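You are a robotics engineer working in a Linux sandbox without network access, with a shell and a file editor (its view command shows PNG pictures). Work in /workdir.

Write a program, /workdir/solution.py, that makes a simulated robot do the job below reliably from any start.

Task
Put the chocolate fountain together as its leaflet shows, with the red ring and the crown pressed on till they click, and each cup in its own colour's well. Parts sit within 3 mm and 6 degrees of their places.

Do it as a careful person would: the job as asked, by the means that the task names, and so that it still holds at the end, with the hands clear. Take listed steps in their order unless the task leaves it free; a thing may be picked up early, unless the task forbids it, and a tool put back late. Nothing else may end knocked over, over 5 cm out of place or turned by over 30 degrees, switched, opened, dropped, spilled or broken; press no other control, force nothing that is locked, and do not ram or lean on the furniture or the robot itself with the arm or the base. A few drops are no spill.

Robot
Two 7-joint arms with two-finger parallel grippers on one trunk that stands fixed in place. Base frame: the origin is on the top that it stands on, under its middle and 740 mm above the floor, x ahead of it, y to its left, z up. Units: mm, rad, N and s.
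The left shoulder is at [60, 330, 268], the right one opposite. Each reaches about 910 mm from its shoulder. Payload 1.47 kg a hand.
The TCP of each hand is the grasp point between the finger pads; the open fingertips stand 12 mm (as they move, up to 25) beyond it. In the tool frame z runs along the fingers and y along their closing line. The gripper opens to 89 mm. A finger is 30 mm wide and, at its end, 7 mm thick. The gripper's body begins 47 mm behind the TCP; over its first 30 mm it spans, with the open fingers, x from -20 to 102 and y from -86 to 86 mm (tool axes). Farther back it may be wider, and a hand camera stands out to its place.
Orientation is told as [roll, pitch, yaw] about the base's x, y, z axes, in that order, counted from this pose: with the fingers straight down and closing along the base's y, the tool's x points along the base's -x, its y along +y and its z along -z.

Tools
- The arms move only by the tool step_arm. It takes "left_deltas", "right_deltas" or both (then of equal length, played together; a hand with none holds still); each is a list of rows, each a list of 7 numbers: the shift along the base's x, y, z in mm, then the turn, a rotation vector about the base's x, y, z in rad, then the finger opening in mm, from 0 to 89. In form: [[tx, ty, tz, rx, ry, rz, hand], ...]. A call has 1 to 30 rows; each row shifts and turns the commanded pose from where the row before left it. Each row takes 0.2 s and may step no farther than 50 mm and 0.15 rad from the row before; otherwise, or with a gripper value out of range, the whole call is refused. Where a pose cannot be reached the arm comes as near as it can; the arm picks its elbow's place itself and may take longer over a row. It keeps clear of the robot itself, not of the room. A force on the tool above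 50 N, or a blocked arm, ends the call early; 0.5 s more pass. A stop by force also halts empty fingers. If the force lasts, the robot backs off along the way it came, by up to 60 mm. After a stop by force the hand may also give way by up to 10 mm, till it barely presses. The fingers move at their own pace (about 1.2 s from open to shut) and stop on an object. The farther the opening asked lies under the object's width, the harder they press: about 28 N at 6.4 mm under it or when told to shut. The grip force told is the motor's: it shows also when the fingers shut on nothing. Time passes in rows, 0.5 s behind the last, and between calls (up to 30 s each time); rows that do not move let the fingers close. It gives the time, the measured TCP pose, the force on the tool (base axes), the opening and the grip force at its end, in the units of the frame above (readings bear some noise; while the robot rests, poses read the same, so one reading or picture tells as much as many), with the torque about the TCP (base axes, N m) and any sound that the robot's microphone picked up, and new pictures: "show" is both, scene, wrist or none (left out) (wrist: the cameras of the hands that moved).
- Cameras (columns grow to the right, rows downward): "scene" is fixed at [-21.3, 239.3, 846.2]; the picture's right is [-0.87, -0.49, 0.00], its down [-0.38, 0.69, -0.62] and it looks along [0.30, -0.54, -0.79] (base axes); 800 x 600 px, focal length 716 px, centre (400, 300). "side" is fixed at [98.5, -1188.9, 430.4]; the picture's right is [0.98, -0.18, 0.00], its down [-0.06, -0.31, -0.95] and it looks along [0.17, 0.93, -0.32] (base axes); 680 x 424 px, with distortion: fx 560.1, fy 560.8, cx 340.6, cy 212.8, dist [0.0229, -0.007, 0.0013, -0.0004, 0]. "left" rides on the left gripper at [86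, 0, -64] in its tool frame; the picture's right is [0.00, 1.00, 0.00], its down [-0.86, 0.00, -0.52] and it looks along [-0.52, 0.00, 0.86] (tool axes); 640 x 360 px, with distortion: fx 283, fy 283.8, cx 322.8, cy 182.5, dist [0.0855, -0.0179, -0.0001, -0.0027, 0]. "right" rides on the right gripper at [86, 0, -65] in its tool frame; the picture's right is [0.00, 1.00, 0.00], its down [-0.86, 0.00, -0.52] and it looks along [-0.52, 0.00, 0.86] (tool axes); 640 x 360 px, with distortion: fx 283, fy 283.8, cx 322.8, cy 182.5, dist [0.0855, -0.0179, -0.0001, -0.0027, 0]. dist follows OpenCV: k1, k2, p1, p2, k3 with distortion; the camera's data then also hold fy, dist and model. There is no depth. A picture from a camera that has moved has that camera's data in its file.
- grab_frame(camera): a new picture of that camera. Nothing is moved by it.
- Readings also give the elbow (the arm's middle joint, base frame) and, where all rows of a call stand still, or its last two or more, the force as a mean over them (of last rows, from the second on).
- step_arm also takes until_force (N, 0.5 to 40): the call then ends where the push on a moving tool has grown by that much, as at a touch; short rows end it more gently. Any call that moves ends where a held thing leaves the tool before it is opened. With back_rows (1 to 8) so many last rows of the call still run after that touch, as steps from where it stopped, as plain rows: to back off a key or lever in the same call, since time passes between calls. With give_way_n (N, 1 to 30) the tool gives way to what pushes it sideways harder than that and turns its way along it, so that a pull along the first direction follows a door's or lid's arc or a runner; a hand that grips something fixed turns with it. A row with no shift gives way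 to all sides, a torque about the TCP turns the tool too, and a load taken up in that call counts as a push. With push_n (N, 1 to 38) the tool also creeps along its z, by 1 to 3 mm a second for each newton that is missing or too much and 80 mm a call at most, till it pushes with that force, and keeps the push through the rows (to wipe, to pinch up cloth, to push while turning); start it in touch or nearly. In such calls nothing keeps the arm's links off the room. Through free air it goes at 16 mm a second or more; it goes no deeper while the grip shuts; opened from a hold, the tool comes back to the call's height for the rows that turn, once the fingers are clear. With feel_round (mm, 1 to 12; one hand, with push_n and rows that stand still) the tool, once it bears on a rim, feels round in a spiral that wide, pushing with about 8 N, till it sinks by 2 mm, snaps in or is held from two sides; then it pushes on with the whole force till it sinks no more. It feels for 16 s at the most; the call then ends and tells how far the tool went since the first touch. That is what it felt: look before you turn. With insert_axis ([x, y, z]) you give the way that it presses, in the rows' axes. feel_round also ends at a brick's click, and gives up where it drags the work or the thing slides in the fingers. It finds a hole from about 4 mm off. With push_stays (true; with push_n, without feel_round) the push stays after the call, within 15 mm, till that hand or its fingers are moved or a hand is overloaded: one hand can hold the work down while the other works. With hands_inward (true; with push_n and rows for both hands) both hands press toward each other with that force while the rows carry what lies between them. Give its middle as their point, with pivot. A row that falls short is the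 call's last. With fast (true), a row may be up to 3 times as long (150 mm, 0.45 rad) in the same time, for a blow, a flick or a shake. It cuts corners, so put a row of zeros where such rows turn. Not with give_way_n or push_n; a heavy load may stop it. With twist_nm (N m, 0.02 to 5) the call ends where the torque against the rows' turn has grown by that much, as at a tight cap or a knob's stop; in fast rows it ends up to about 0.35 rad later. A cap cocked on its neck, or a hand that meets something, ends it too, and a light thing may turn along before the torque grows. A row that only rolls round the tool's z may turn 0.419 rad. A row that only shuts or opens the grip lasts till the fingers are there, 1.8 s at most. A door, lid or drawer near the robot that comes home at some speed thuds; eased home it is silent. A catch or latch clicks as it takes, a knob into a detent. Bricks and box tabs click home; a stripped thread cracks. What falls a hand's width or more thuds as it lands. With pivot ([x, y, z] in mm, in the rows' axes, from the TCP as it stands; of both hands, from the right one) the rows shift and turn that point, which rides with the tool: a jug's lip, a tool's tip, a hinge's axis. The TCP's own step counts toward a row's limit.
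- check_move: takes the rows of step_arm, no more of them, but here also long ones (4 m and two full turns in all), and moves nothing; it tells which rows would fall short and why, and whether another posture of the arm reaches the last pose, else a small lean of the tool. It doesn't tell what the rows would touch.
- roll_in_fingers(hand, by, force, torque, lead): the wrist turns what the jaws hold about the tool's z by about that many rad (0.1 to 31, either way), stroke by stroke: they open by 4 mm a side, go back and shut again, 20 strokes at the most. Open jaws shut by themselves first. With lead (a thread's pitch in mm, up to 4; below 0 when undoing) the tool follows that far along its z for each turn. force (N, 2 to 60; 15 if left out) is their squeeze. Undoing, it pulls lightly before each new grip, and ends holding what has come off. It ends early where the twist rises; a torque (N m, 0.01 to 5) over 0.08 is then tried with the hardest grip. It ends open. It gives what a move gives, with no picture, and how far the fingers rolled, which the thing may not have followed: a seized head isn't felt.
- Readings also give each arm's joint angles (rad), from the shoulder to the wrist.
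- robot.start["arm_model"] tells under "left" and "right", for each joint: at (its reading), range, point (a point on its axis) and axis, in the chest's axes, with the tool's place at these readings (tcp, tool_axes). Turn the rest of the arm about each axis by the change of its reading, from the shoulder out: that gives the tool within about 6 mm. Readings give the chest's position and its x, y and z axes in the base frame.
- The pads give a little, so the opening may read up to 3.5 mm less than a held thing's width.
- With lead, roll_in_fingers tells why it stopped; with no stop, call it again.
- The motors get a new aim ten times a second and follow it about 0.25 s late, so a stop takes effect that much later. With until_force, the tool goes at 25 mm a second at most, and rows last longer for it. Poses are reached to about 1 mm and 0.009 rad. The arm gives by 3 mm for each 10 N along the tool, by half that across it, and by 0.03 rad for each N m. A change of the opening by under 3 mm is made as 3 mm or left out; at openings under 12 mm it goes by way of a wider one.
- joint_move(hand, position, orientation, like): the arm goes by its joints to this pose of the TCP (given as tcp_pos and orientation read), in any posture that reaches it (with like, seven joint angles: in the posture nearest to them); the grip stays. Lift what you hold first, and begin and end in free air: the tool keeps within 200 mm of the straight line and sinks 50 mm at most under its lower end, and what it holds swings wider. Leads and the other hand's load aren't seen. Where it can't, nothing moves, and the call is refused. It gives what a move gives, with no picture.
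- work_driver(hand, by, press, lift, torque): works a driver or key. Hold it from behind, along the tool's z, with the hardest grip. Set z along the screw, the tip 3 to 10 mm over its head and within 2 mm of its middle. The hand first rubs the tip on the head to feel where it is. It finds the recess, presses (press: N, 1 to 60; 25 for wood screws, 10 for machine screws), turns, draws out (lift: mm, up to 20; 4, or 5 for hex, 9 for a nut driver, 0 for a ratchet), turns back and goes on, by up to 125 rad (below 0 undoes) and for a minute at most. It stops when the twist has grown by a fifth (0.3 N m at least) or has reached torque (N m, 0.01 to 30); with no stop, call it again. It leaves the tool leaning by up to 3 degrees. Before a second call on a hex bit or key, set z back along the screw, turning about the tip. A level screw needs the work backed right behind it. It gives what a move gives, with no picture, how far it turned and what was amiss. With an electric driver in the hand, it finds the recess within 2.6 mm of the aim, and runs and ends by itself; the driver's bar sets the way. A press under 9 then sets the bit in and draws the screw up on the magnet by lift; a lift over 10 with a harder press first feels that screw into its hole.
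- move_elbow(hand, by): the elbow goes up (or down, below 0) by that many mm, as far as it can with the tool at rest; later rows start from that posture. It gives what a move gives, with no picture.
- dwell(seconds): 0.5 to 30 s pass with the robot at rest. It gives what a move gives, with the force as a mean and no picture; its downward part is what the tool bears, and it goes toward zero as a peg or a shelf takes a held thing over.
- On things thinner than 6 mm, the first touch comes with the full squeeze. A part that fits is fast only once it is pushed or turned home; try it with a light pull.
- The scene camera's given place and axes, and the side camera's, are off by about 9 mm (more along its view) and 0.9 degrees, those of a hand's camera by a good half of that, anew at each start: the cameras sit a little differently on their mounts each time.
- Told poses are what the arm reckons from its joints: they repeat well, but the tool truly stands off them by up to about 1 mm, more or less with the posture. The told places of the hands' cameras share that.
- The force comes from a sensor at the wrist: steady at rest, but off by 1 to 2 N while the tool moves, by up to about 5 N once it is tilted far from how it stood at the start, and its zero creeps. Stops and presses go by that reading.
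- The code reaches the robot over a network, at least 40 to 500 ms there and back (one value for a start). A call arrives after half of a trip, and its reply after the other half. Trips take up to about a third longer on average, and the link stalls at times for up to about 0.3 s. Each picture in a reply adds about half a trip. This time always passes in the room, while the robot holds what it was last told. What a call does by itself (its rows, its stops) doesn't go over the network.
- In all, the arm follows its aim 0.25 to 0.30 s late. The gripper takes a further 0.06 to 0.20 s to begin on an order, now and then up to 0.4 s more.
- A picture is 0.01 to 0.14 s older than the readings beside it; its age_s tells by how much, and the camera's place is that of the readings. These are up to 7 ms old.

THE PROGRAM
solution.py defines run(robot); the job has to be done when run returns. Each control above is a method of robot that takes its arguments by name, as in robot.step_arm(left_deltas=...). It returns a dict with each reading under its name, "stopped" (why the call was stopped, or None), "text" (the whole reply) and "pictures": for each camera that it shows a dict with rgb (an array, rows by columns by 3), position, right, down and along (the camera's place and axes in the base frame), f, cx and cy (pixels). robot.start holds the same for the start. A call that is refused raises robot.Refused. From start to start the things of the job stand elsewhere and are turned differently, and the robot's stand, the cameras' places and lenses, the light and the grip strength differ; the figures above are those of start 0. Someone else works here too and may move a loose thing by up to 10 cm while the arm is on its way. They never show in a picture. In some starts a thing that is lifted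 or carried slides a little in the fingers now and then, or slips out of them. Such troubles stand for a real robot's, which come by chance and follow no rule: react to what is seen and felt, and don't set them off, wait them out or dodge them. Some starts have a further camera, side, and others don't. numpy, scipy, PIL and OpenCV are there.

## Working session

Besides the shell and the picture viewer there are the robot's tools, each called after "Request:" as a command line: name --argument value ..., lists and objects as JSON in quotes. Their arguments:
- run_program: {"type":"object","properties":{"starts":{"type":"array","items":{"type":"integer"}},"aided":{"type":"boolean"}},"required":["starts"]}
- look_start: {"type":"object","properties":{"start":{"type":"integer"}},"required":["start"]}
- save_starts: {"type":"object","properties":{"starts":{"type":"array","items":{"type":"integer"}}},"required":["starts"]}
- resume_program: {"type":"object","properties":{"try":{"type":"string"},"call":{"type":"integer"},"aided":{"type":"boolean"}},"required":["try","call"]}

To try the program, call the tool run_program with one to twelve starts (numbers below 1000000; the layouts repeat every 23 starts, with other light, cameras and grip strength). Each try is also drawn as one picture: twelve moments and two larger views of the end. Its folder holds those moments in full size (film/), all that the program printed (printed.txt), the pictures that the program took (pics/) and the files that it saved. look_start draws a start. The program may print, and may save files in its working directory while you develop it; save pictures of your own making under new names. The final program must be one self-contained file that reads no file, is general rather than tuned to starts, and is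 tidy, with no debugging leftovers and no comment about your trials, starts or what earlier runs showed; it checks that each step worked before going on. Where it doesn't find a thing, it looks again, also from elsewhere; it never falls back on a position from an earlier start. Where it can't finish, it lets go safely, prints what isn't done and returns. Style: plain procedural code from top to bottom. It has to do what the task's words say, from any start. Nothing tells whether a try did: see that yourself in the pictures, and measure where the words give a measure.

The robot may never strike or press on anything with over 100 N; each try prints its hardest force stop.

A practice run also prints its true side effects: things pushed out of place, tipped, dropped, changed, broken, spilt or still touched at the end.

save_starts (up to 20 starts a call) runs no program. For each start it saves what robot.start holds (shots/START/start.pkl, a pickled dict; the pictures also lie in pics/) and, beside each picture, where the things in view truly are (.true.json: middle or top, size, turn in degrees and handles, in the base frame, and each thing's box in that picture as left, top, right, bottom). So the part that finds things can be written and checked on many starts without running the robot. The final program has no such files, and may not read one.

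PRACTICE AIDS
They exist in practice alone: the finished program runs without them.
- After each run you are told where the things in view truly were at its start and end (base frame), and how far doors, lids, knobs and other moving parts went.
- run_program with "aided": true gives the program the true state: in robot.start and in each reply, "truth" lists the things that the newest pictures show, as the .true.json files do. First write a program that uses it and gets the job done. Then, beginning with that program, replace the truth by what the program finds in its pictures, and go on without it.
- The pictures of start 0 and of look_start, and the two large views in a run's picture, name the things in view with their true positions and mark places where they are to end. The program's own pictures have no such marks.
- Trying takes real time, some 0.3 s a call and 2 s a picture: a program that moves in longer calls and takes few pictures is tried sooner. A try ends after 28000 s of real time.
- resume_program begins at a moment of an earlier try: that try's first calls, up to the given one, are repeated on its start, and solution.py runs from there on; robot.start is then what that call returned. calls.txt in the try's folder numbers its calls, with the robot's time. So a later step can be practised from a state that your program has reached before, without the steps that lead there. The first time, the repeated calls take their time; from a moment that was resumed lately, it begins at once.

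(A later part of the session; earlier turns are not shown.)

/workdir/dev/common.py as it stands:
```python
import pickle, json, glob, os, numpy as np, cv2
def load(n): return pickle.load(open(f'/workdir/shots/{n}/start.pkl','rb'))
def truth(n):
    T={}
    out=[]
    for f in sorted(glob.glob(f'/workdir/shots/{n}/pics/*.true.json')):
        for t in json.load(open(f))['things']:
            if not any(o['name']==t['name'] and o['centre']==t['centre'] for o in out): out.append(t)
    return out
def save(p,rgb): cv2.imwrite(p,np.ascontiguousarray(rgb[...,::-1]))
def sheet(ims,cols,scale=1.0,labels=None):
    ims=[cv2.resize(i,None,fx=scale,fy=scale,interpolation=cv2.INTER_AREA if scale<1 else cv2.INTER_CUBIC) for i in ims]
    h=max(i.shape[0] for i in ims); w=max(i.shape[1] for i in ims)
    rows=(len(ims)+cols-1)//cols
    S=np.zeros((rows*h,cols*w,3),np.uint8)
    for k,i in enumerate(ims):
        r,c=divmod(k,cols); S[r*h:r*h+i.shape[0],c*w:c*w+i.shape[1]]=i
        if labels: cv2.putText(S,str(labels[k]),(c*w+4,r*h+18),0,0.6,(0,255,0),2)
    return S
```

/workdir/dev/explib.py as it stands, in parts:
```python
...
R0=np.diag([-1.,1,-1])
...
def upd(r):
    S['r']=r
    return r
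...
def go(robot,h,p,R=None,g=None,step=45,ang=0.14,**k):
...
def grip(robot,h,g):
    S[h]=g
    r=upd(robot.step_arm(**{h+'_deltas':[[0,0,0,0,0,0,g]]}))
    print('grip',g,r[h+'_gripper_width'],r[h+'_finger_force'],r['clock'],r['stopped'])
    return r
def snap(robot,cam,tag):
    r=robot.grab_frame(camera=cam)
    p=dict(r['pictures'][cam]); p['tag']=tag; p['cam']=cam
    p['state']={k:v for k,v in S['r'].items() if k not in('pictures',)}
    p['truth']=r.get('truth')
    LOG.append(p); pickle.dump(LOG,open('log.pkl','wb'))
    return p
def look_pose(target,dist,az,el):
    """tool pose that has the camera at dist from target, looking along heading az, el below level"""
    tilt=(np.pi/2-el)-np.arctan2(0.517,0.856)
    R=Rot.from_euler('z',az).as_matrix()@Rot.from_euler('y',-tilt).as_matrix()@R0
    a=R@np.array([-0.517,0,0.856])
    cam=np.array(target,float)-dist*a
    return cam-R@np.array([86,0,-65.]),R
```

Request:
run_program --starts '[0]' --aided true

```text
start 0: the program ran to its end; ended at 68 s after 49 calls; force stops 0; side effects: none; picture: runs/004_start0/film.png
truly, at the start (base frame, mm): fountain base middle [211.0, -206.0, 44.0], turned -90.0 degrees; fountain bowl middle [190.0, -21.0, 14.0], turned 172.0 degrees; fountain auger middle [283.0, -482.0, 61.0], turned -94.0 degrees; fountain tower middle [410.0, -407.0, 68.0], turned -138.0 degrees; large fountain tier middle [181.0, -434.0, 14.0], turned 150.0 degrees; medium fountain tier middle [360.0, -70.0, 14.0], turned -90.0 degrees; small fountain tier middle [354.0, -169.0, 14.0], turned -92.0 degrees; topping cup middle [300.0, -407.0, 17.0], turned -74.0 degrees; topping cup middle [393.0, -521.0, 17.0], turned 121.0 degrees; topping cup middle [311.0, -346.0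, 17.0], turned -93.0 degrees; sealing ring middle [410.0, 27.0, 5.0], turned 5.0 degrees; fountain crown middle [364.0, -271.0, 12.0], turned -80.0 degrees; spinner crank middle [714.0, -100.0, 288.0], turned to 0.0 degrees (shut 0.0, open 360.0); salad oil bottle middle [720.0, 80.0, 259.0], turned 170.0 degrees; lid middle [720.0, 80.0, 354.0], turned 170.0 degrees; fountain leaflet middle [578.0, -330.0, 133.0], turned -88.0 degrees
truly, at the end (base frame, mm): fountain base middle [211.0, -206.0, 44.0], turned -90.0 degrees; fountain bowl middle [190.0, -21.0, 14.0], turned 172.0 degrees; fountain auger middle [283.0, -482.0, 61.0], turned -94.0 degrees; fountain tower middle [410.0, -407.0, 68.0], turned -138.0 degrees; large fountain tier middle [181.0, -434.0, 14.0], turned 150.0 degrees; medium fountain tier middle [360.0, -70.0, 14.0], turned -90.0 degrees; small fountain tier middle [354.0, -169.0, 14.0], turned -92.0 degrees; topping cup middle [300.0, -407.0, 17.0], turned -74.0 degrees; topping cup middle [393.0, -521.0, 17.0], turned 121.0 degrees; topping cup middle [311.0, -346.0, 17.0], turned -93.0 degrees; sealing ring middle [410.0, 27.0, 5.0], turned 5.0 degrees; fountain crown middle [364.0, -271.0, 12.0], turned -80.0 degrees; feeder flower middle [355.0, 222.0, 5.0], turned -56.0 degrees; bee guard middle [412.0, 225.0, 7.0], turned -90.0 degrees; bee guard middle [412.0, 280.0, 7.0], turned -90.0 degrees; perch ring middle [230.0, 230.0, 12.0], turned -90.0 degrees
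truly, parts that move: spinner crank turns from 0 (shut) to 360 (open) degrees: 0 at the start, 0 to 0 on the way, 0 at the end
0.  -0.4] 0.004 t 42.1 q [-1.108, -0.937, 1.447, 1.864, 0.927, 1.499, 2.508] F [-0.4, 0.1, 0.2] w 89.0 0.1
go right [408.8  25.8  85.5] err [-1.2  0.3 -0.2] 0.003 t 43.7 q [-1.147, -1.068, 1.684, 2.019, 1.145, 1.267, 2.423] F [0.1, -0.1, 0.0] w 89.0 0.0
go right [407.6  26.1 220. ] err [ 0.  -0.1  0.9] 0.004 t 45.6 q [-1.1, -0.946, 1.436, 1.871, 0.934, 1.501, 2.505] F [0.0, 0.5, -0.1] w 89.0 0.1
go right [ 352.4 -169.6  220. ] err [-0.6 -0.  -0.6] 0.003 t 47.6 q [-0.845, -1.072, 1.005, 2.428, 0.838, 1.522, 2.534] F [0.3, -0.3, 0.1] w 89.0 0.1
go right [ 352.4 -169.6   94.5] err [ 0.8 -0.4  0.2] 0.003 t 49.1 q [-0.894, -1.07, 1.358, 2.599, 1.127, 1.253, 2.461] F [-0.2, -0.3, -0.2] w 89.0 0.1
go right [ 353.2 -170.   220. ] err [0.1 0.5 0.5] 0.009 t 51.0 q [-0.85, -1.08, 1.005, 2.426, 0.841, 1.522, 2.532] F [-0.1, 0.0, 0.6] w 89.0 0.0
go right [ 362.4 -271.6  220. ] err [ 0.4 -0.1 -0.9] 0.006 t 52.4 q [-0.979, -0.995, 0.906, 2.51, 0.724, 1.443, 2.304] F [-0.4, 0.3, -0.1] w 89.0 0.1
go right [ 362.4 -271.6   92.5] err [-0.2  0.6  0.4] 0.005 t 53.9 q [-1.031, -0.897, 1.271, 2.702, 0.998, 1.089, 2.239] F [0.2, 0.2, 0.2] w 89.0 0.1
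go right [ 362.2 -271.   220. ] err [ 0.3 -0.3 -0.1] 0.008 t 55.8 q [-0.969, -1.0, 0.899, 2.515, 0.724, 1.438, 2.304] F [-0.6, 0.1, -0.1] w 89.0 0.1
go right [ 393.4 -402.6  220. ] err [ 0.2 -0.9  0.4] 0.009 t 57.7 q [-1.412, -0.834, 0.967, 2.421, 0.677, 1.353, 2.58] F [0.5, -0.7, 0.3] w 89.0 0.0
go right [ 393.4 -402.6  186.2] err [-1.   0.3 -0.5] 0.004 t 58.9 q [-1.407, -0.827, 1.037, 2.498, 0.728, 1.25, 2.578] F [-0.4, -0.3, -0.1] w 89.0 0.0
go right [ 392.4 -402.3  220. ] err [ 0.4 -0.2  0.4] 0.002 t 60.4 q [-1.393, -0.841, 0.958, 2.433, 0.675, 1.34, 2.592] F [0.0, -0.1, -0.3] w 89.0 0.0
go right [ 269.9 -471.   220. ] err [ 0.   0.7 -0.1] 0.006 t 62.1 q [-1.473, -1.054, 0.675, 2.674, 0.585, 1.435, 2.653] F [-0.1, 0.2, -0.6] w 89.0 0.1
go right [ 269.9 -471.   176.2] err [ 0.2 -0.2 -0.3] 0.009 t 63.2 q [-1.459, -1.016, 0.766, 2.765, 0.654, 1.312, 2.655] F [0.4, -0.1, 0.3] w 89.0 0.1
go right [ 270.1 -471.2  220. ] err [-0.3  0.9 -0.1] 0.008 t 64.8 q [-1.468, -1.042, 0.677, 2.667, 0.571, 1.431, 2.67] F [0.1, -0.3, -0.4] w 89.0 0.0
go right [ 181.3 -432.3  220. ] err [ 42.1 -19.1  -0.5] 0.499 t 66.7 q [-1.548, -1.299, 0.613, 2.763, 0.588, 1.616, 3.054] F [-0.2, -0.3, 0.0] w 89.0 0.1
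go right [ 181.3 -432.3   94.5] err [ 42.3 -19.2 125. ] 0.5 t 67.7 q [-1.548, -1.297, 0.613, 2.763, 0.588, 1.616, 3.054] F [-0.1, -0.3, 0.0] w 89.0 0.0
```

```bash
cd /workdir; ls runs/004_start0 runs/004_start0/pics | head -60; head -c 3500 runs/004_start0/printed.txt; head -8 runs/004_start0/calls.txt
```

```text
runs/004_start0:
calls.txt
film
film.png
log.pkl
pics
printed.txt
solution.py

runs/004_start0/pics:
000_left.json
000_left.png
000_right.json
000_right.png
000_scene.json
000_scene.png
000_side.json
000_side.png
002_scene.json
002_scene.png
007_right.json
007_right.png
009_right.json
009_right.png
011_right.json
011_right.png
014_right.json
014_right.png
017_right.json
017_right.png
019_right.json
019_right.png
026_right.json
026_right.png
031_right.json
031_right.png
036_right.json
036_right.png
041_right.json
041_right.png
045_right.json
045_right.png
050_right.json
050_right.png
055_right.json
055_right.png
060_right.json
060_right.png
/workdir/runs/004_start0 ['.link', 'solution.py', 'printed.txt', 'pics'] True 3.13.15 (main, Aug  5 2026, 12:25:43) [GCC 15.3.0] 2
['Refused', 'start']
go left [330 250 380] err [ 1.1 -0.6  1. ] 0.001 t 3.4 q [0.597, -0.654, -0.195, 2.161, -0.117, 1.625, -2.707] F [-0.1, -0.2, 0.0] w 89.0 0.0
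clock: 3.4
left_tcp_pos: [331.1, 249.4, 381.0]
left_orientation: [-0.002, 0.0, 0.0]
left_force: [-0.1, -0.2, 0.0]
left_wrist_torque: [0.03, -0.02, 0.01]
left_gripper_width: 89.0
left_finger_force: 0.0
left_joint angles: [0.597, -0.654, -0.195, 2.161, -0.117, 1.625, -2.707]
left_elbow: [-48.2, 416.0, 532.1]
right_tcp_pos: [186.0, -710.3, 298.3]
right_orientation: [0.0, 0.0, 0.0]
right_force: [-0.4, 0.0, 0.1]
right_wrist_torque: [0.01, -0.06, 0.0]
right_gripper_width: 89.0
right_finger_force: 0.0
right_joint angles: [-1.25, -0.265, -0.002, 2.114, 0.0, 1.293, 1.892]
right_elbow: [52.1, -305.0, 565.1]
left joints allow a turn about the tool's z of: [1.745, -6.283]
chest position: [-0.0, -0.2, 268.0]
chest axes: [[1.0, 0.0, 0.0], [0.0, 1.0, 0.0], [0.0, 0.0, 1.0]]
dict_keys(['stopped', 'text', 'clock', 'left_tcp_pos', 'left_orientation', 'left_force', 'left_wrist_torque', 'left_gripper_width', 'left_finger_force', 'left_joint angles', 'left_elbow', 'right_tcp_pos', 'right_orientation', 'right_force', 'right_wrist_torque', 'right_gripper_width', 'right_finger_force', 'right_joint angles', 'right_elbow', "left joints allow a turn about the tool's z of", 'chest position', 'chest axes', 'truth', 'pictures'])
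taken dict_keys(['stopped', 'text', 'taken', 'truth', 'pictures'])
go right [ 300 -560  330] err [-0.3  0.5 -0.4] 0.002 t 5.9 q [-1.084, -0.518, 0.244, 2.217, 0.12, 1.431, 2.255] F [-0.3, -0.3, 0.1] w 89.0 0.0
go right [ 380 -400  330] err [ 0.8 -0.9  0. ] 0.003 t 8.3 q [-0.96, -0.623, 0.536, 2.213, 0.305, 1.487, 2.606] F [-0.1, -0.1, -0.1] w 89.0 0.0
go right [ 590.2 -440.   275.6] err [0.1 0.7 0.1] 0.004 t 10.3 q [-1.042, -0.021, 0.81, 2.025, 0.117, 0.812, 2.843] F [-0.1, -0.9, -0.5] w 89.0 0.2
go right [ 590.2 -230.   275.6] err [ 0.  -1.3 -0.4] 0.003 t 12.8 q [-1.377, -0.346, 1.457, 2.021, 0.401, 0.86, 3.058] F [-0.2, -0.8, 0.3] w 89.0 0.0
go right [ 545.2 -440.   205.6] err [-0.8  0.4  0.2] 0.002 t 15.3 q [-1.468, -0.216, 1.194, 2.292, 0.476, 0.658, 2.55] F [0.0, -0.9, 0.3] w 89.0 0.1
go right [ 545.2 -230.   205.6] err [-0.1  1.4  0.7] 0.004 t 17.7 q [-1.234, -0.52, 1.379, 2.276, 0.688, 0.735, 2.876] F [0.0, -0.4, 0.3] w 89.0 0.1
go right [ 514.3 -440.   157.4] err [0.6 0.  0.6] 0.006 t 20.8 q [-2.054, -0.339, 1.744, 2.161, 0.422, 0.946, 2.595] F [-0.4, -0.6, 0.0] w 89.0 0.1
go right [ 514.3 -230.   157.4] err [ 0.5 -1.2 -0.8] 0.004 t 23.9 q [-1.541, -0.576, 1.618, 2.145, 0.668, 1.061, 2.866] F [0.5, 0.0, 0.1] w 89.0 0.1
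go right [ 380 -330  300] err [-0.2  0.6  0. ] 0.005 t 27.1 q [-1.023, -0.801, 0.719, 2.302, 0.492, 1.511, 2.63] F [0.1, 0.2, -0.1] w 89.0 0.0
go right [ 379.8 -329.4  220. ] err [0.  0.6 0.2] 0.004 t 28.3 q [-1.016, -0.805, 0.84, 2.498, 0.588, 1.307, 2.606] F [0.0, -0.1, 0.0] w 89.0 0.1
go right [ 224.1 -226.1  220. ] err [-0.5 -0.4  0. ] 0.004 t 31.0 q [-0.243, -1.292, 0.545, 2.793, 0.524, 1.593, 1.855] F [-0.3, -0.2, -0.1] w 89.0 0.2
go right [ 224.1 -226.1  166.2] err [ 1.1 -0.4  0.1] 0.005 t 32.3 q [-0.187, -1.302, 0.665, 2.932, 0.637, 1.464, 1.864] F [-0.1, -0.2, -0.4] w 89.0 0.0
go right [ 225.2 -226.5  220. ] err [-0.4  0.2  0.5] 0.003 t 34.0 q [-0.239, -1.286, 0.545, 2.791, 0.52, 1.588, 1.862] F [0.1, -0.1, 0.4] w 89.0 0.11 3.4 s step_arm
2 3.7 s grab_frame
3 5.9 s step_arm
4 8.3 s step_arm
5 10.3 s step_arm
6 10.7 s grab_frame
7 12.8 s step_arm
8 13.2 s grab_frame
```

```bash
cd /workdir/dev; python3 -c "
from common import *
L=pickle.load(open('../runs/004_start0/log.pkl','rb'))
save('/tmp/a.png',sheet([L[k]['rgb'][::-1,::-1] for k in (1,0,3,2,5,4)],2,1.5))
save('/tmp/b.png',sheet([l['rgb'][40:330,130:510] for l in L[6:]],4,1.3,[l['tag'] for l in L[6:]]))
"
```

```text
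(no output)
```

View /tmp/a.png

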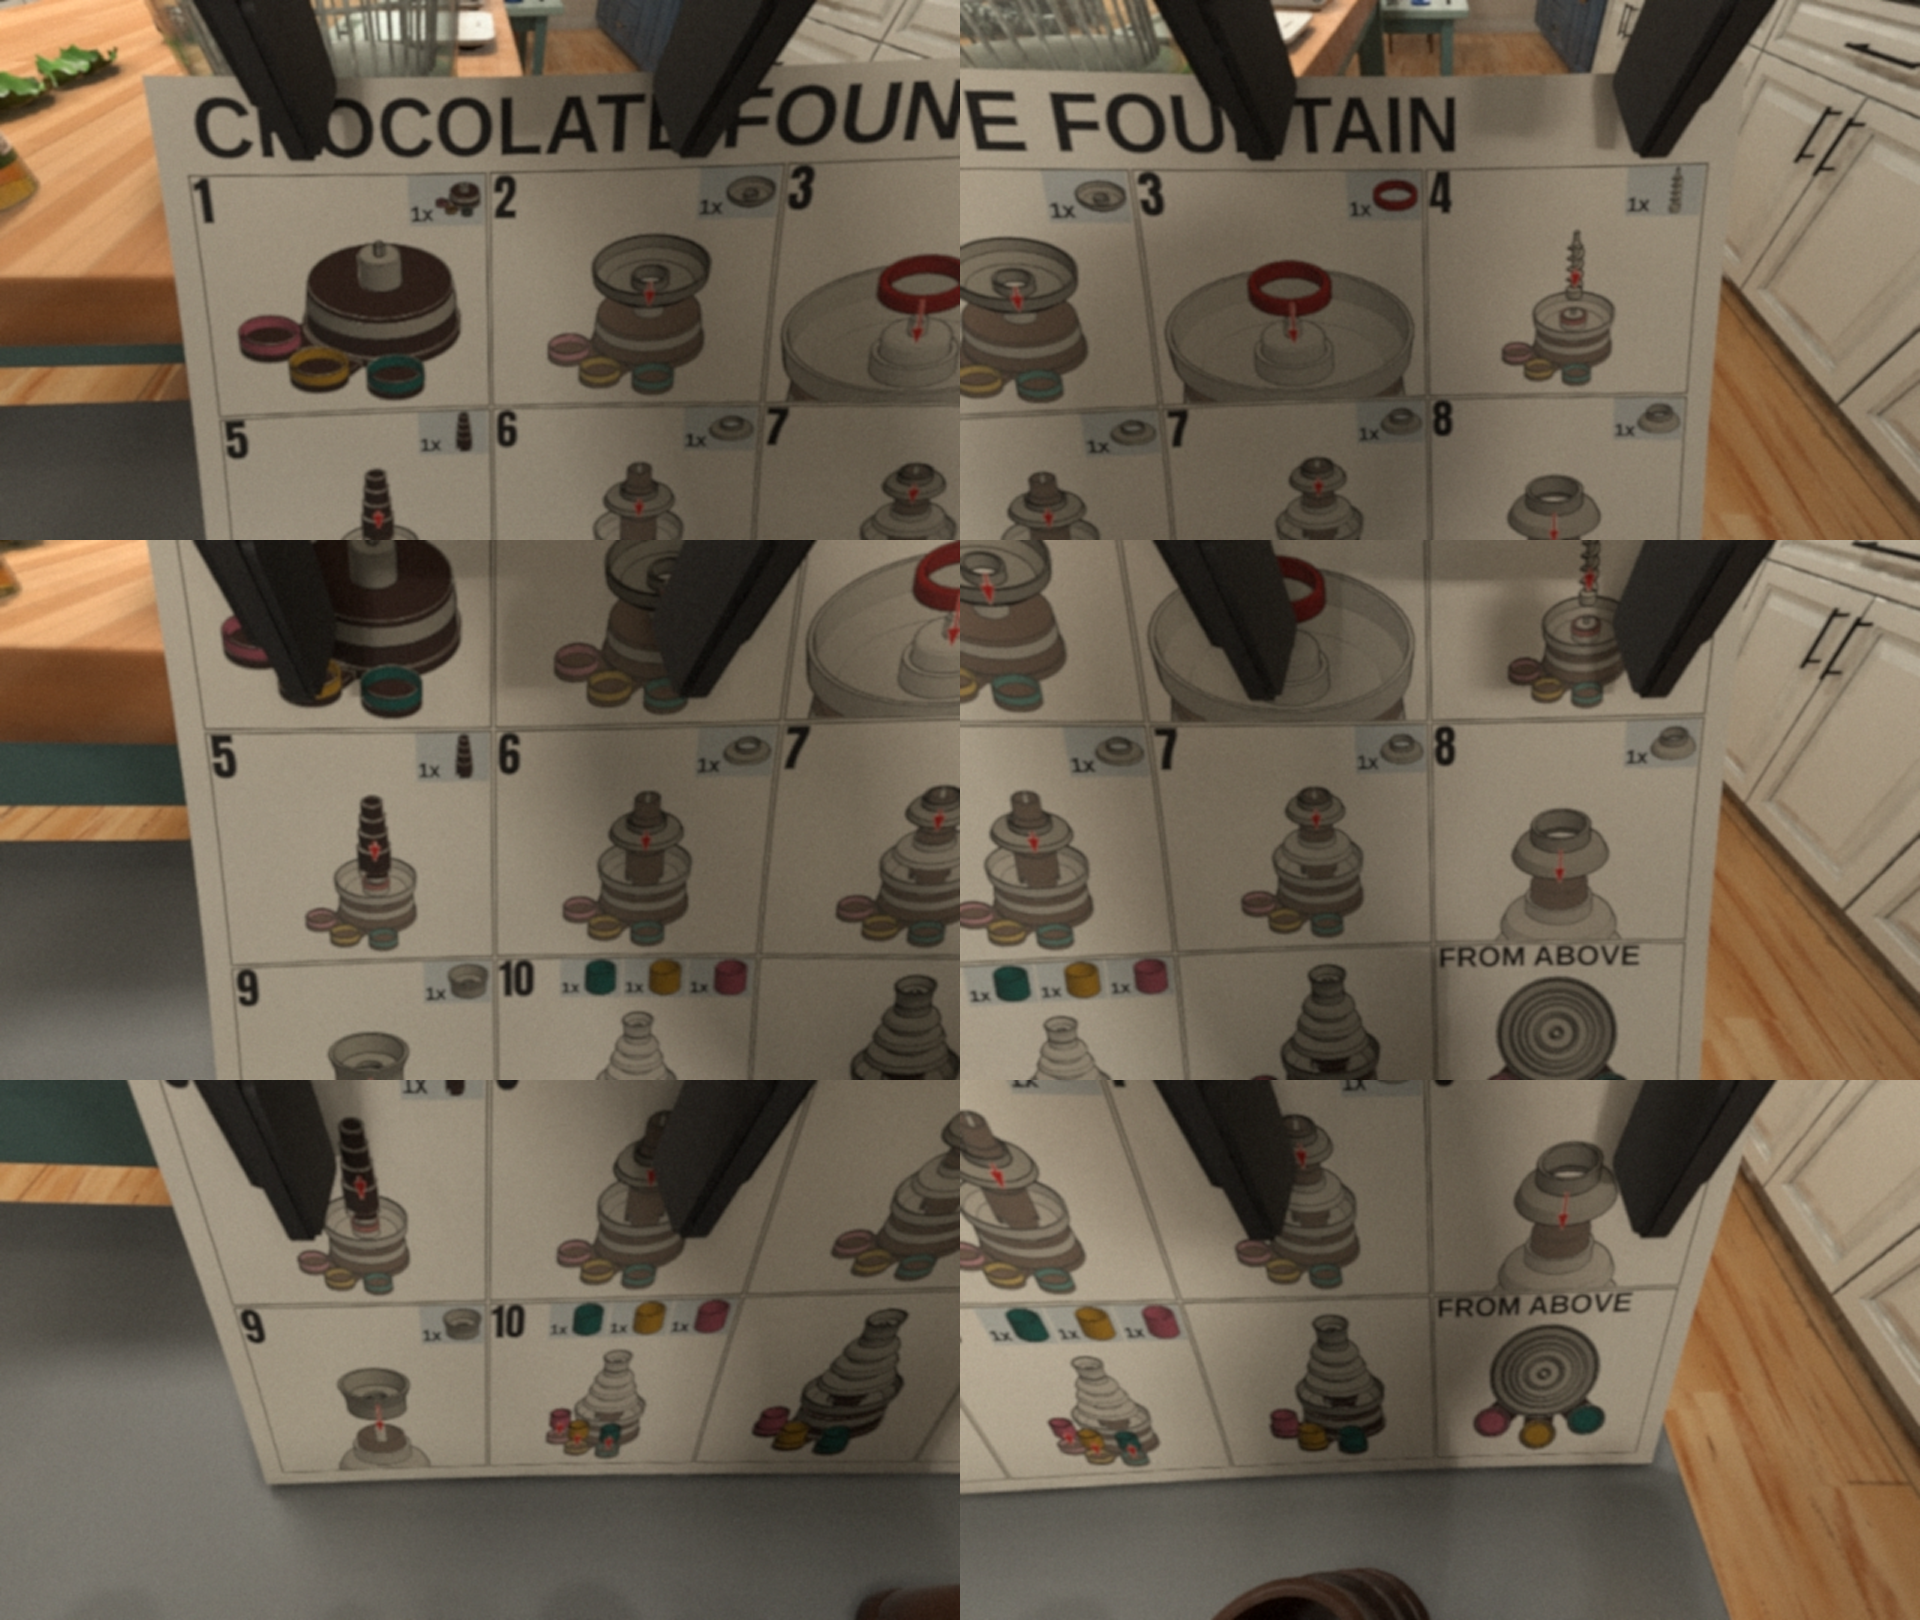

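View /tmp/b.png

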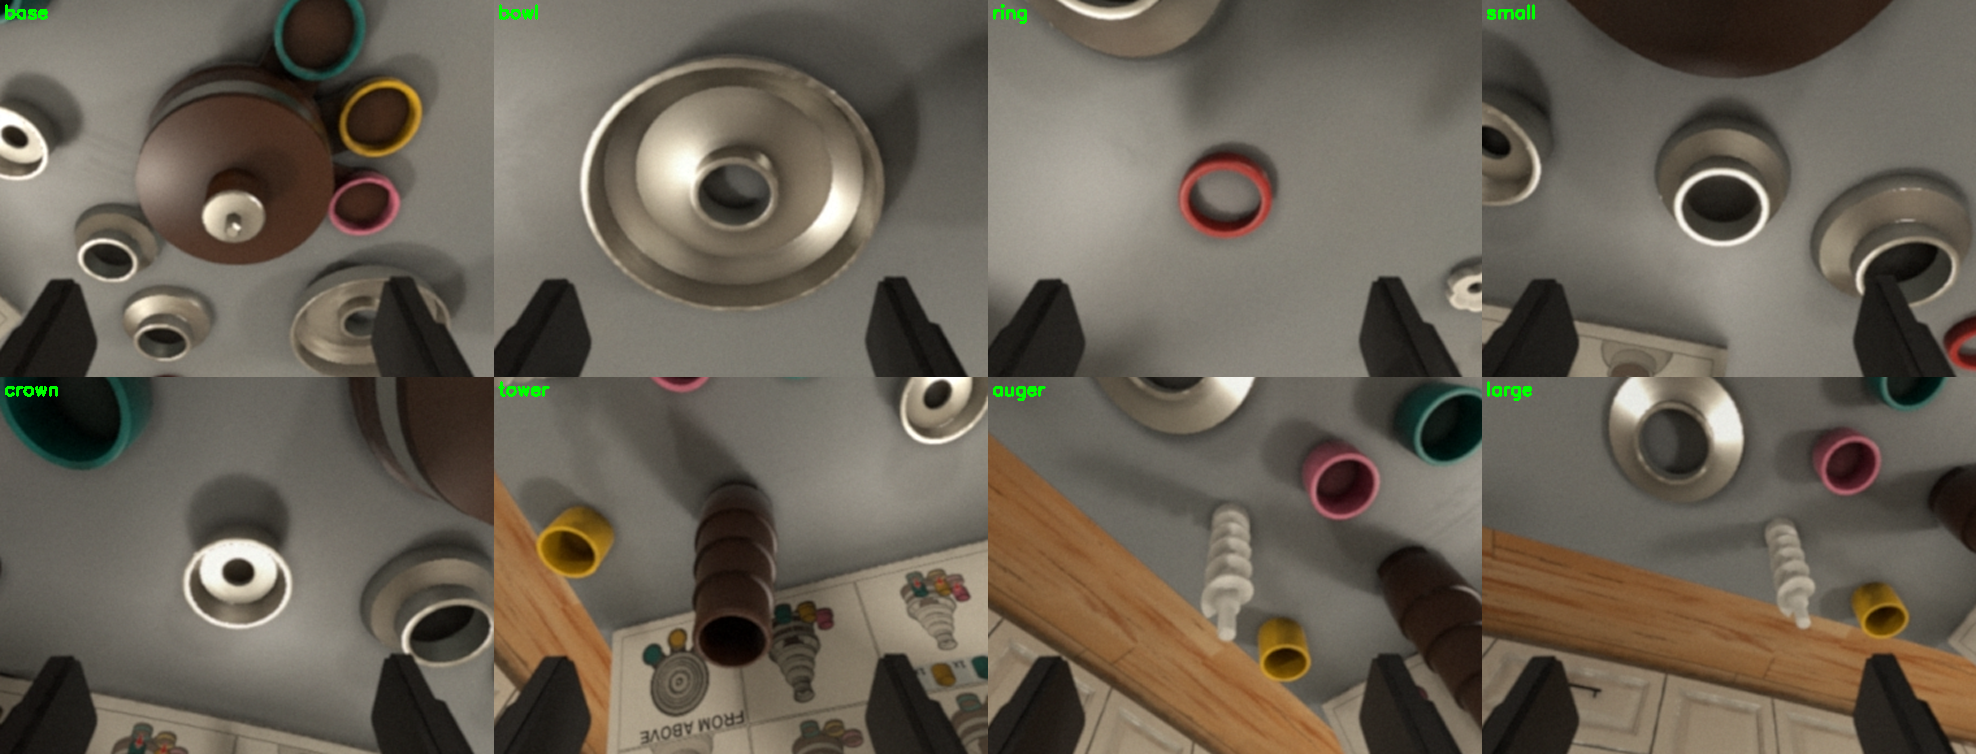

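```bash
cd /workdir; cat > solution.py <<'E'
import sys; sys.path.insert(0,'/workdir/dev')
from explib import *
def Rz(a): return Rot.from_euler('z',np.radians(a)).as_matrix()
def Rx(a): return Rot.from_euler('x',np.radians(a)).as_matrix()
def Ry(a): return Rot.from_euler('y',np.radians(a)).as_matrix()
def run(robot):
    upd(robot.start); d=np.radians
    go(robot,'left',[330,250,380])
    C=np.array([370,-20,290.])
    p,R=look_pose(C,165,d(-90),0)
    go(robot,'left',p,R)
    go(robot,'right',[300,-560,300])
    go(robot,'right',[380,-400,300])
    # gripper pictures
    go(robot,'right',[370,-130,230],R0); snap(robot,'left','grip_side_open')
    go(robot,'right',[370,-130,230],Rz(90)@R0); snap(robot,'left','grip_front_open')
    grip(robot,'right',50); snap(robot,'left','grip_front_50')
    grip(robot,'right',0); snap(robot,'left','grip_front_0')
    go(robot,'right',[370,-60,270],R0); snap(robot,'left','grip_side_0')
    grip(robot,'right',89)
    for name,xy,z,w,mid in (('auger',[283,-482],112,50,61),('tower',[410,-407],130,70,68),('crown',[364,-271],36,70,12),('small',[354,-169],41,75,14),('medium',[360,-70],41,80,14),('ring',[410,27],26,70,5),('bowl',[190,-21],34,60,14)):
        if name=='ring':
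            go(robot,'left',p+[0,0,120])
        if name=='bowl':
            go(robot,'left',p+[0,120,120])
        go(robot,'right',[xy[0],xy[1],290 if name in('auger','tower') else 160],R0,w)
        go(robot,'right',[xy[0],xy[1],z+30])
        go(robot,'right',[xy[0],xy[1],z],step=10,until_force=6)
        grip(robot,'right',0)
        snap(robot,'right',name+'_held')
        go(robot,'right',[xy[0],xy[1],290 if name in('auger','tower') else 160])
        go(robot,'right',[370,-200,300])
        if name in('ring','bowl'): go(robot,'left',p)
        off=np.array([0,0,z-mid])
        Cc=C+([0,-30,0] if name=='bowl' else [0,0,0])
        go(robot,'right',Cc+off); snap(robot,'left',name+'_side')
        for a in (45,80):
            Q=Rx(a)
            c2=Cc+([0,-50,0] if name in('auger','tower') else [0,0,0])
            go(robot,'right',c2+Q@off,Q@R0); snap(robot,'left',name+'_under%d'%a)
        go(robot,'right',[370,-200,300],R0)
        if name=='ring':
            go(robot,'left',p+[0,0,120])
        if name=='bowl':
            go(robot,'left',p+[0,120,120])
        go(robot,'right',[xy[0],xy[1],290 if name in('auger','tower') else 160])
        go(robot,'right',[xy[0],xy[1],z+10])
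        go(robot,'right',[xy[0],xy[1],z-2],step=5,until_force=4)
        grip(robot,'right',w)
        go(robot,'right',[xy[0],xy[1],290 if name in('auger','tower') else 160])
    go(robot,'right',[330,-250,250],R0,89)
    for az,el,dist in ((60,75,110),(60,50,120),(20,50,120),(60,35,150)):
        pp,RR=look_pose([240,-206,80],dist,d(az),d(el))
        go(robot,'right',pp+[0,0,40],RR); go(robot,'right',pp,RR,until_force=5); snap(robot,'right','pin')
        go(robot,'right',pp+[0,0,40],RR)
E
```

```text
(no output)
```

Request:
run_program --starts '[0]' --aided true

```text
start 0: the program ran to its end; ended at 287 s after 173 calls; force stops 0; side effects: none; picture: runs/005_start0/film.png
truly, at the start (base frame, mm): fountain base middle [211.0, -206.0, 44.0], turned -90.0 degrees; fountain bowl middle [190.0, -21.0, 14.0], turned 172.0 degrees; fountain auger middle [283.0, -482.0, 61.0], turned -94.0 degrees; fountain tower middle [410.0, -407.0, 68.0], turned -138.0 degrees; large fountain tier middle [181.0, -434.0, 14.0], turned 150.0 degrees; medium fountain tier middle [360.0, -70.0, 14.0], turned -90.0 degrees; small fountain tier middle [354.0, -169.0, 14.0], turned -92.0 degrees; topping cup middle [300.0, -407.0, 17.0], turned -74.0 degrees; topping cup middle [393.0, -521.0, 17.0], turned 121.0 degrees; topping cup middle [311.0, -346.0, 17.0], turned -93.0 degrees; sealing ring middle [410.0, 27.0, 5.0], turned 5.0 degrees; fountain crown middle [364.0, -271.0, 12.0], turned -80.0 degrees; spinner crank middle [714.0, -100.0, 288.0], turned to 0.0 degrees (shut 0.0, open 360.0); salad oil bottle middle [720.0, 80.0, 259.0], turned 170.0 degrees; lid middle [720.0, 80.0, 354.0], turned 170.0 degrees; fountain leaflet middle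 [578.0, -330.0, 133.0], turned -88.0 degrees
truly, at the end (base frame, mm): fountain base middle [211.0, -206.0, 44.0], turned -90.0 degrees; fountain bowl middle [190.0, -21.0, 14.0], turned 172.0 degrees; fountain auger middle [283.0, -505.0, 61.0], turned -97.0 degrees; fountain tower middle [410.0, -407.0, 68.0], turned -137.0 degrees; large fountain tier middle [181.0, -434.0, 14.0], turned 150.0 degrees; medium fountain tier middle [360.0, -69.0, 14.0], turned -90.0 degrees; small fountain tier middle [354.0, -168.0, 14.0], turned -93.0 degrees; topping cup middle [300.0, -407.0, 17.0], turned -74.0 degrees; topping cup middle [393.0, -521.0, 17.0], turned 121.0 degrees; topping cup middle [311.0, -346.0, 17.0], turned -93.0 degrees; sealing ring middle [410.0, 27.0, 5.0], turned 5.0 degrees; fountain crown middle [365.0, -271.0, 12.0], turned -81.0 degrees; fountain leaflet middle [578.0, -330.0, 133.0], turned -88.0 degrees; lid middle [720.0, 80.0, 354.0], turned 170.0 degrees; salad oil bottle middle [720.0, 80.0, 259.0], turned 170.0 degrees; feeder flower middle [356.0, 162.0, 5.0], turned -39.0 degrees
truly, parts that move: spinner crank turns from 0 (shut) to 360 (open) degrees: 0 at the start, 0 to 0 on the way, 0 at the end
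6 q [-0.637, -1.316, 0.958, 2.452, 0.925, 1.733, 3.065] F [-0.2, -0.3, 0.0] w 0.0 21.4
go right [190 -21  44] err [ 84.2 -83.2 179.5] 0.0 t 255.6 q [-0.639, -1.316, 0.96, 2.452, 0.927, 1.731, 3.063] F [-0.1, -0.3, -0.1] w 0.0 20.8
go right [190 -21  32] err [ 84.2 -83.2 191.6] 0.0 t 257.7 q [-0.639, -1.316, 0.96, 2.452, 0.927, 1.731, 3.063] F [0.0, -0.3, 0.0] w 0.0 21.5
grip 60 59.5 0.1 259.8 None
go right [190 -21 160] err [ 83.7 -82.2  63.5] 0.0 t 260.9 q [-0.637, -1.316, 0.962, 2.452, 0.929, 1.731, 3.065] F [-0.2, -0.4, -0.1] w 59.5 0.1
go right [ 330 -250  250] err [ 0.1 -1.7  0.1] 0.005 t 262.5 q [-0.876, -1.108, 0.787, 2.508, 0.689, 1.585, 2.695] F [0.0, 0.2, -0.5] w 88.3 0.0
go right [ 258.  -174.7  139.9] err [-0.5  0.9 -0. ] 0.003 t 265.0 q [-0.501, -1.025, 1.143, 2.625, 0.695, 1.433, 2.131] F [-0.3, 0.1, -0.3] w 88.3 0.0
go right [ 258.  -174.7   99.9] err [0.6 0.4 0.6] 0.004 t 267.5 q [-0.532, -0.986, 1.271, 2.674, 0.78, 1.316, 2.131] F [0.0, 0.3, -0.2] w 88.3 0.1
go right [ 258.  -174.7  139.9] err [-0.7  0.2 -0.5] 0.003 t 269.2 q [-0.497, -1.011, 1.138, 2.627, 0.686, 1.426, 2.133] F [-0.5, 0.3, 0.1] w 88.3 0.1
go right [ 248.9 -190.5  161. ] err [ 0.2 -0.7  0. ] 0.005 t 270.8 q [-0.234, -1.286, 0.742, 2.937, 0.857, 1.379, 1.974] F [-0.3, 0.1, -0.7] w 88.3 0.1
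go right [ 248.9 -190.5  121. ] err [-0.2 -0.5 -0.3] 0.004 t 273.6 q [0.035, -1.052, 0.67, 3.046, 0.782, 1.047, 2.126] F [-0.4, -0.1, -0.2] w 88.3 0.1
go right [ 248.9 -190.5  161. ] err [ 0.4 -0.1  0.7] 0.012 t 275.2 q [0.003, -1.148, 0.583, 2.969, 0.677, 1.197, 2.161] F [-0.1, -0.5, -0.4] w 88.3 0.1
go right [ 256.8 -199.9  161. ] err [-0.1  1.   0. ] 0.007 t 277.2 q [-0.127, -1.272, 0.738, 2.96, 0.771, 1.264, 2.77] F [-0.1, 0.1, -0.4] w 88.3 0.1
go right [ 256.8 -199.9  121. ] err [-0.2 -0.7 -0.4] 0.006 t 280.1 q [0.133, -1.044, 0.644, 3.07, 0.649, 0.946, 2.951] F [0.0, 0.2, -0.3] w 88.3 0.1
go right [ 256.8 -199.9  161. ] err [-0.1 -0.3 -0.2] 0.005 t 281.6 q [-0.003, -1.182, 0.639, 2.978, 0.653, 1.168, 2.878] F [-0.1, 0.3, -0.5] w 88.3 0.1
go right [ 231.  -221.5  181.4] err [0.5 0.2 0.1] 0.005 t 283.7 q [0.087, -1.587, 0.143, 3.161, 0.492, 1.333, 2.131] F [0.3, -0.6, -0.3] w 88.3 0.1
go right [ 231.  -221.5  141.4] err [ 0.6  0.3 34.1] 0.004 t 284.8 q [-0.075, -1.623, 0.297, 3.161, 0.672, 1.428, 1.991] F [0.0, -0.4, -0.5] w 88.3 0.1
go right [ 231.  -221.5  181.4] err [-0.5 -0.5  0. ] 0.004 t 286.4 q [-0.086, -1.621, 0.281, 3.143, 0.658, 1.443, 1.991] F [-0.3, -0.1, -0.6] w 88.3 0.0
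```

```bash
cd /workdir/dev; grep -E "^grip|STOP" ../runs/005_start0/printed.txt | tr '\n' ';'; python3 -c "
from common import *
L=pickle.load(open('../runs/005_start0/log.pkl','rb'))
save('/tmp/a.png',sheet([l['rgb'][::-1,::-1] for l in L[:5]],3,1.0,[l['tag'] for l in L[:5]]))
M=[l for l in L[5:] if l['tag']!='pin' and 'bowl' not in l['tag']]
save('/tmp/b.png',sheet([l['rgb'][::-1,::-1][0:330,170:470] for l in M],8,0.8,[l['tag'] for l in M]))
M=[l for l in L[5:] if l['tag']=='pin']
save('/tmp/c.png',sheet([l['rgb'][::-1,::-1][100:260,240:400] for l in M],4,3,[l['tag'] for l in M]))
"
```

```text
grip 50 49.9 0.0 21.4 None;grip 0 0.0 22.8 23.8 None;grip 89 89.0 0.1 30.3 None;grip 0 25.6 27.7 38.9 None;grip 50 49.9 0.1 62.2 None;grip 0 40.0 28.0 70.8 None;STOP stopped in row 3 (right hand): the force on the tool changed by as much as was asked; the commanded pose now lies on the row's line, as far along as the tool got;grip 70 70.1 0.1 92.2 None;grip 0 49.3 28.2 102.0 None;STOP stopped in row 3 (right hand): the force on the tool changed by as much as was asked; the commanded pose now lies on the row's line, as far along as the tool got;grip 70 69.4 0.1 124.1 None;grip 0 43.2 27.3 134.5 None;STOP stopped in row 3 (right hand): the force on the tool changed by as much as was asked; the commanded pose now lies on the row's line, as far along as the tool got;grip 75 75.2 0.1 157.0 None;grip 0 48.3 26.6 165.8 None;STOP stopped in row 3 (right hand): the force on the tool changed by as much as was asked; the commanded pose now lies on the row's line, as far along as the tool got;grip 80 79.7 0.1 187.5 None;grip 0 0.0 22.7 197.2 None;grip 70 70.1 0.2 224.9 None;grip 0 0.0 20.9 233.7 None;grip 60 59.5 0.1 259.8 None;
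```

View /tmp/a.png

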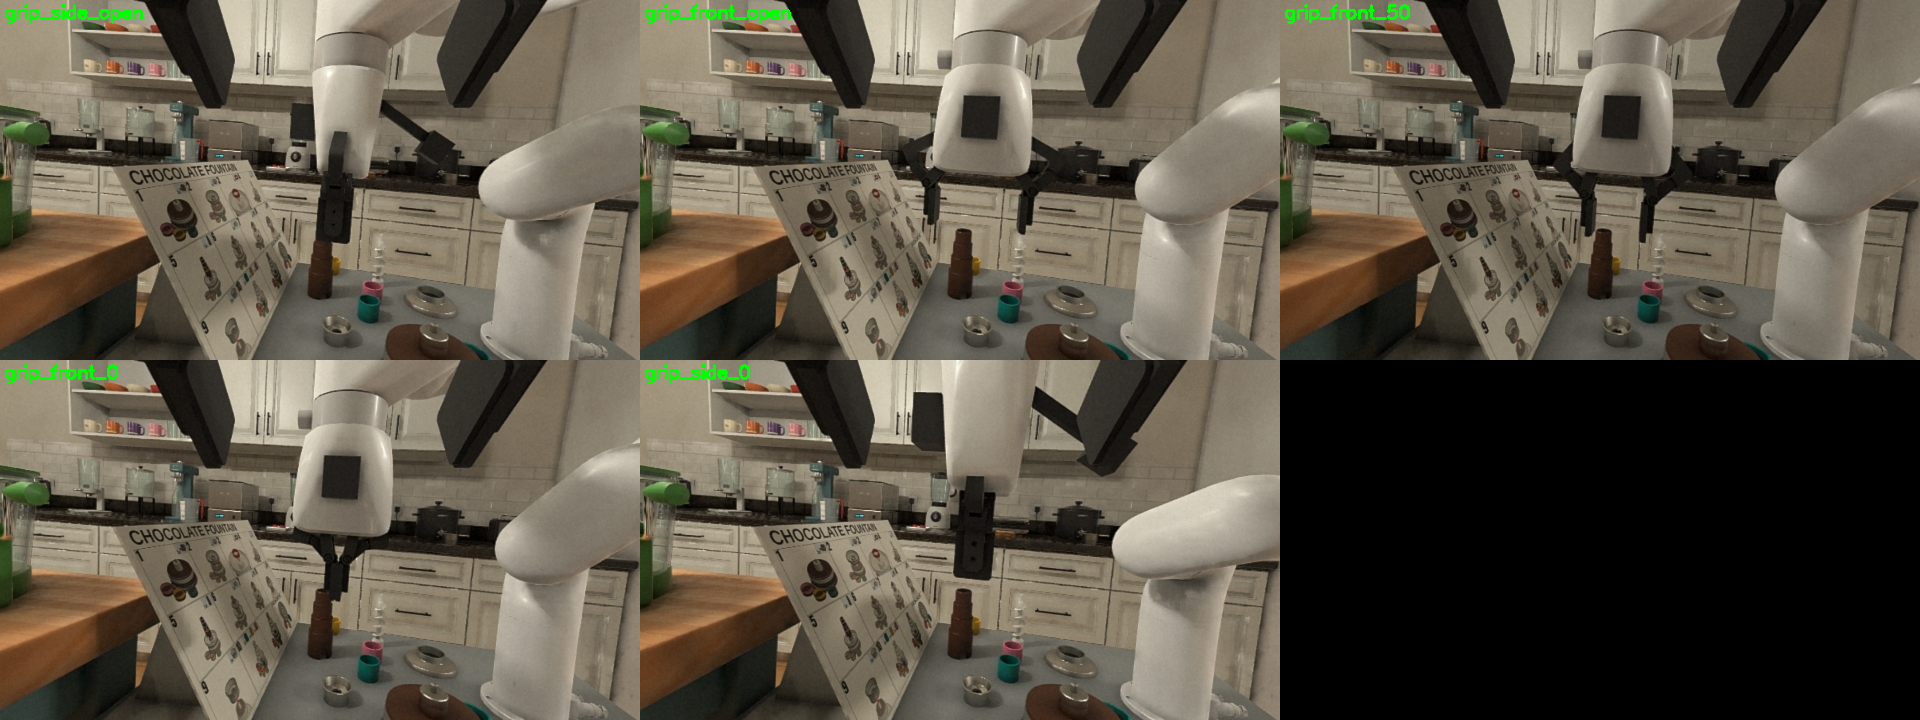

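View /tmp/b.png

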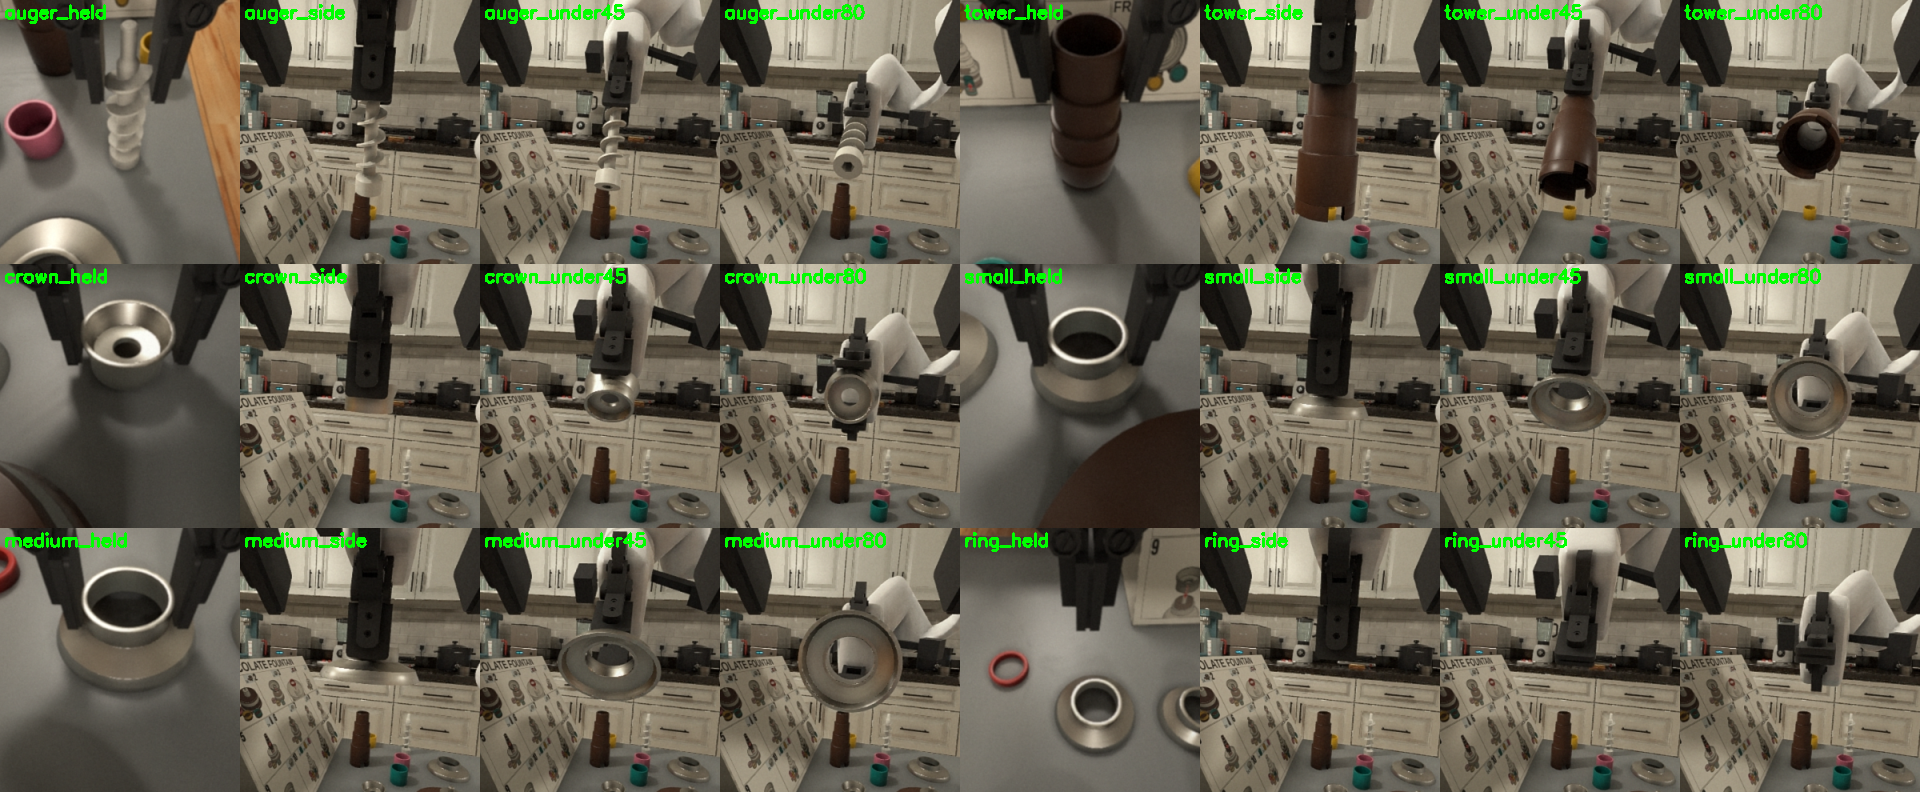

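View /tmp/c.png

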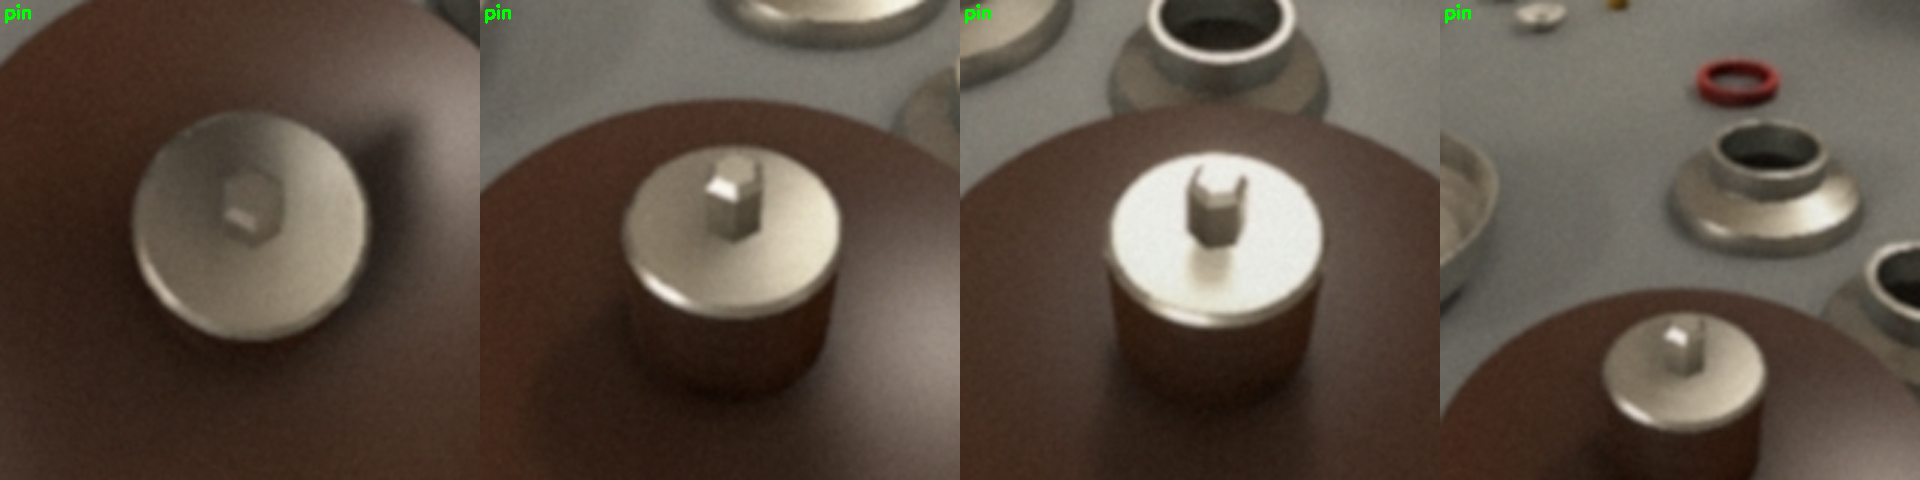

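```bash
cd /workdir/dev; python3 -c "
from common import *
L={l['tag']:l for l in pickle.load(open('../runs/005_start0/log.pkl','rb'))}
def c(t,x,y,s=60): 
    return cv2.resize(L[t]['rgb'][::-1,::-1][y-s:y+s,x-s:x+s],(480,480),interpolation=cv2.INTER_CUBIC)
save('/tmp/b.png',sheet([c('auger_under80',330,200,30),c('auger_side',330,185,70),c('auger_held',325,100,80),c('tower_under80',355,180,55),c('crown_under80',330,165,40),c('crown_under45',335,165,45),c('small_under45',330,175,60),c('small_under80',330,170,60)],4))
"
```

```text
(no output)
```

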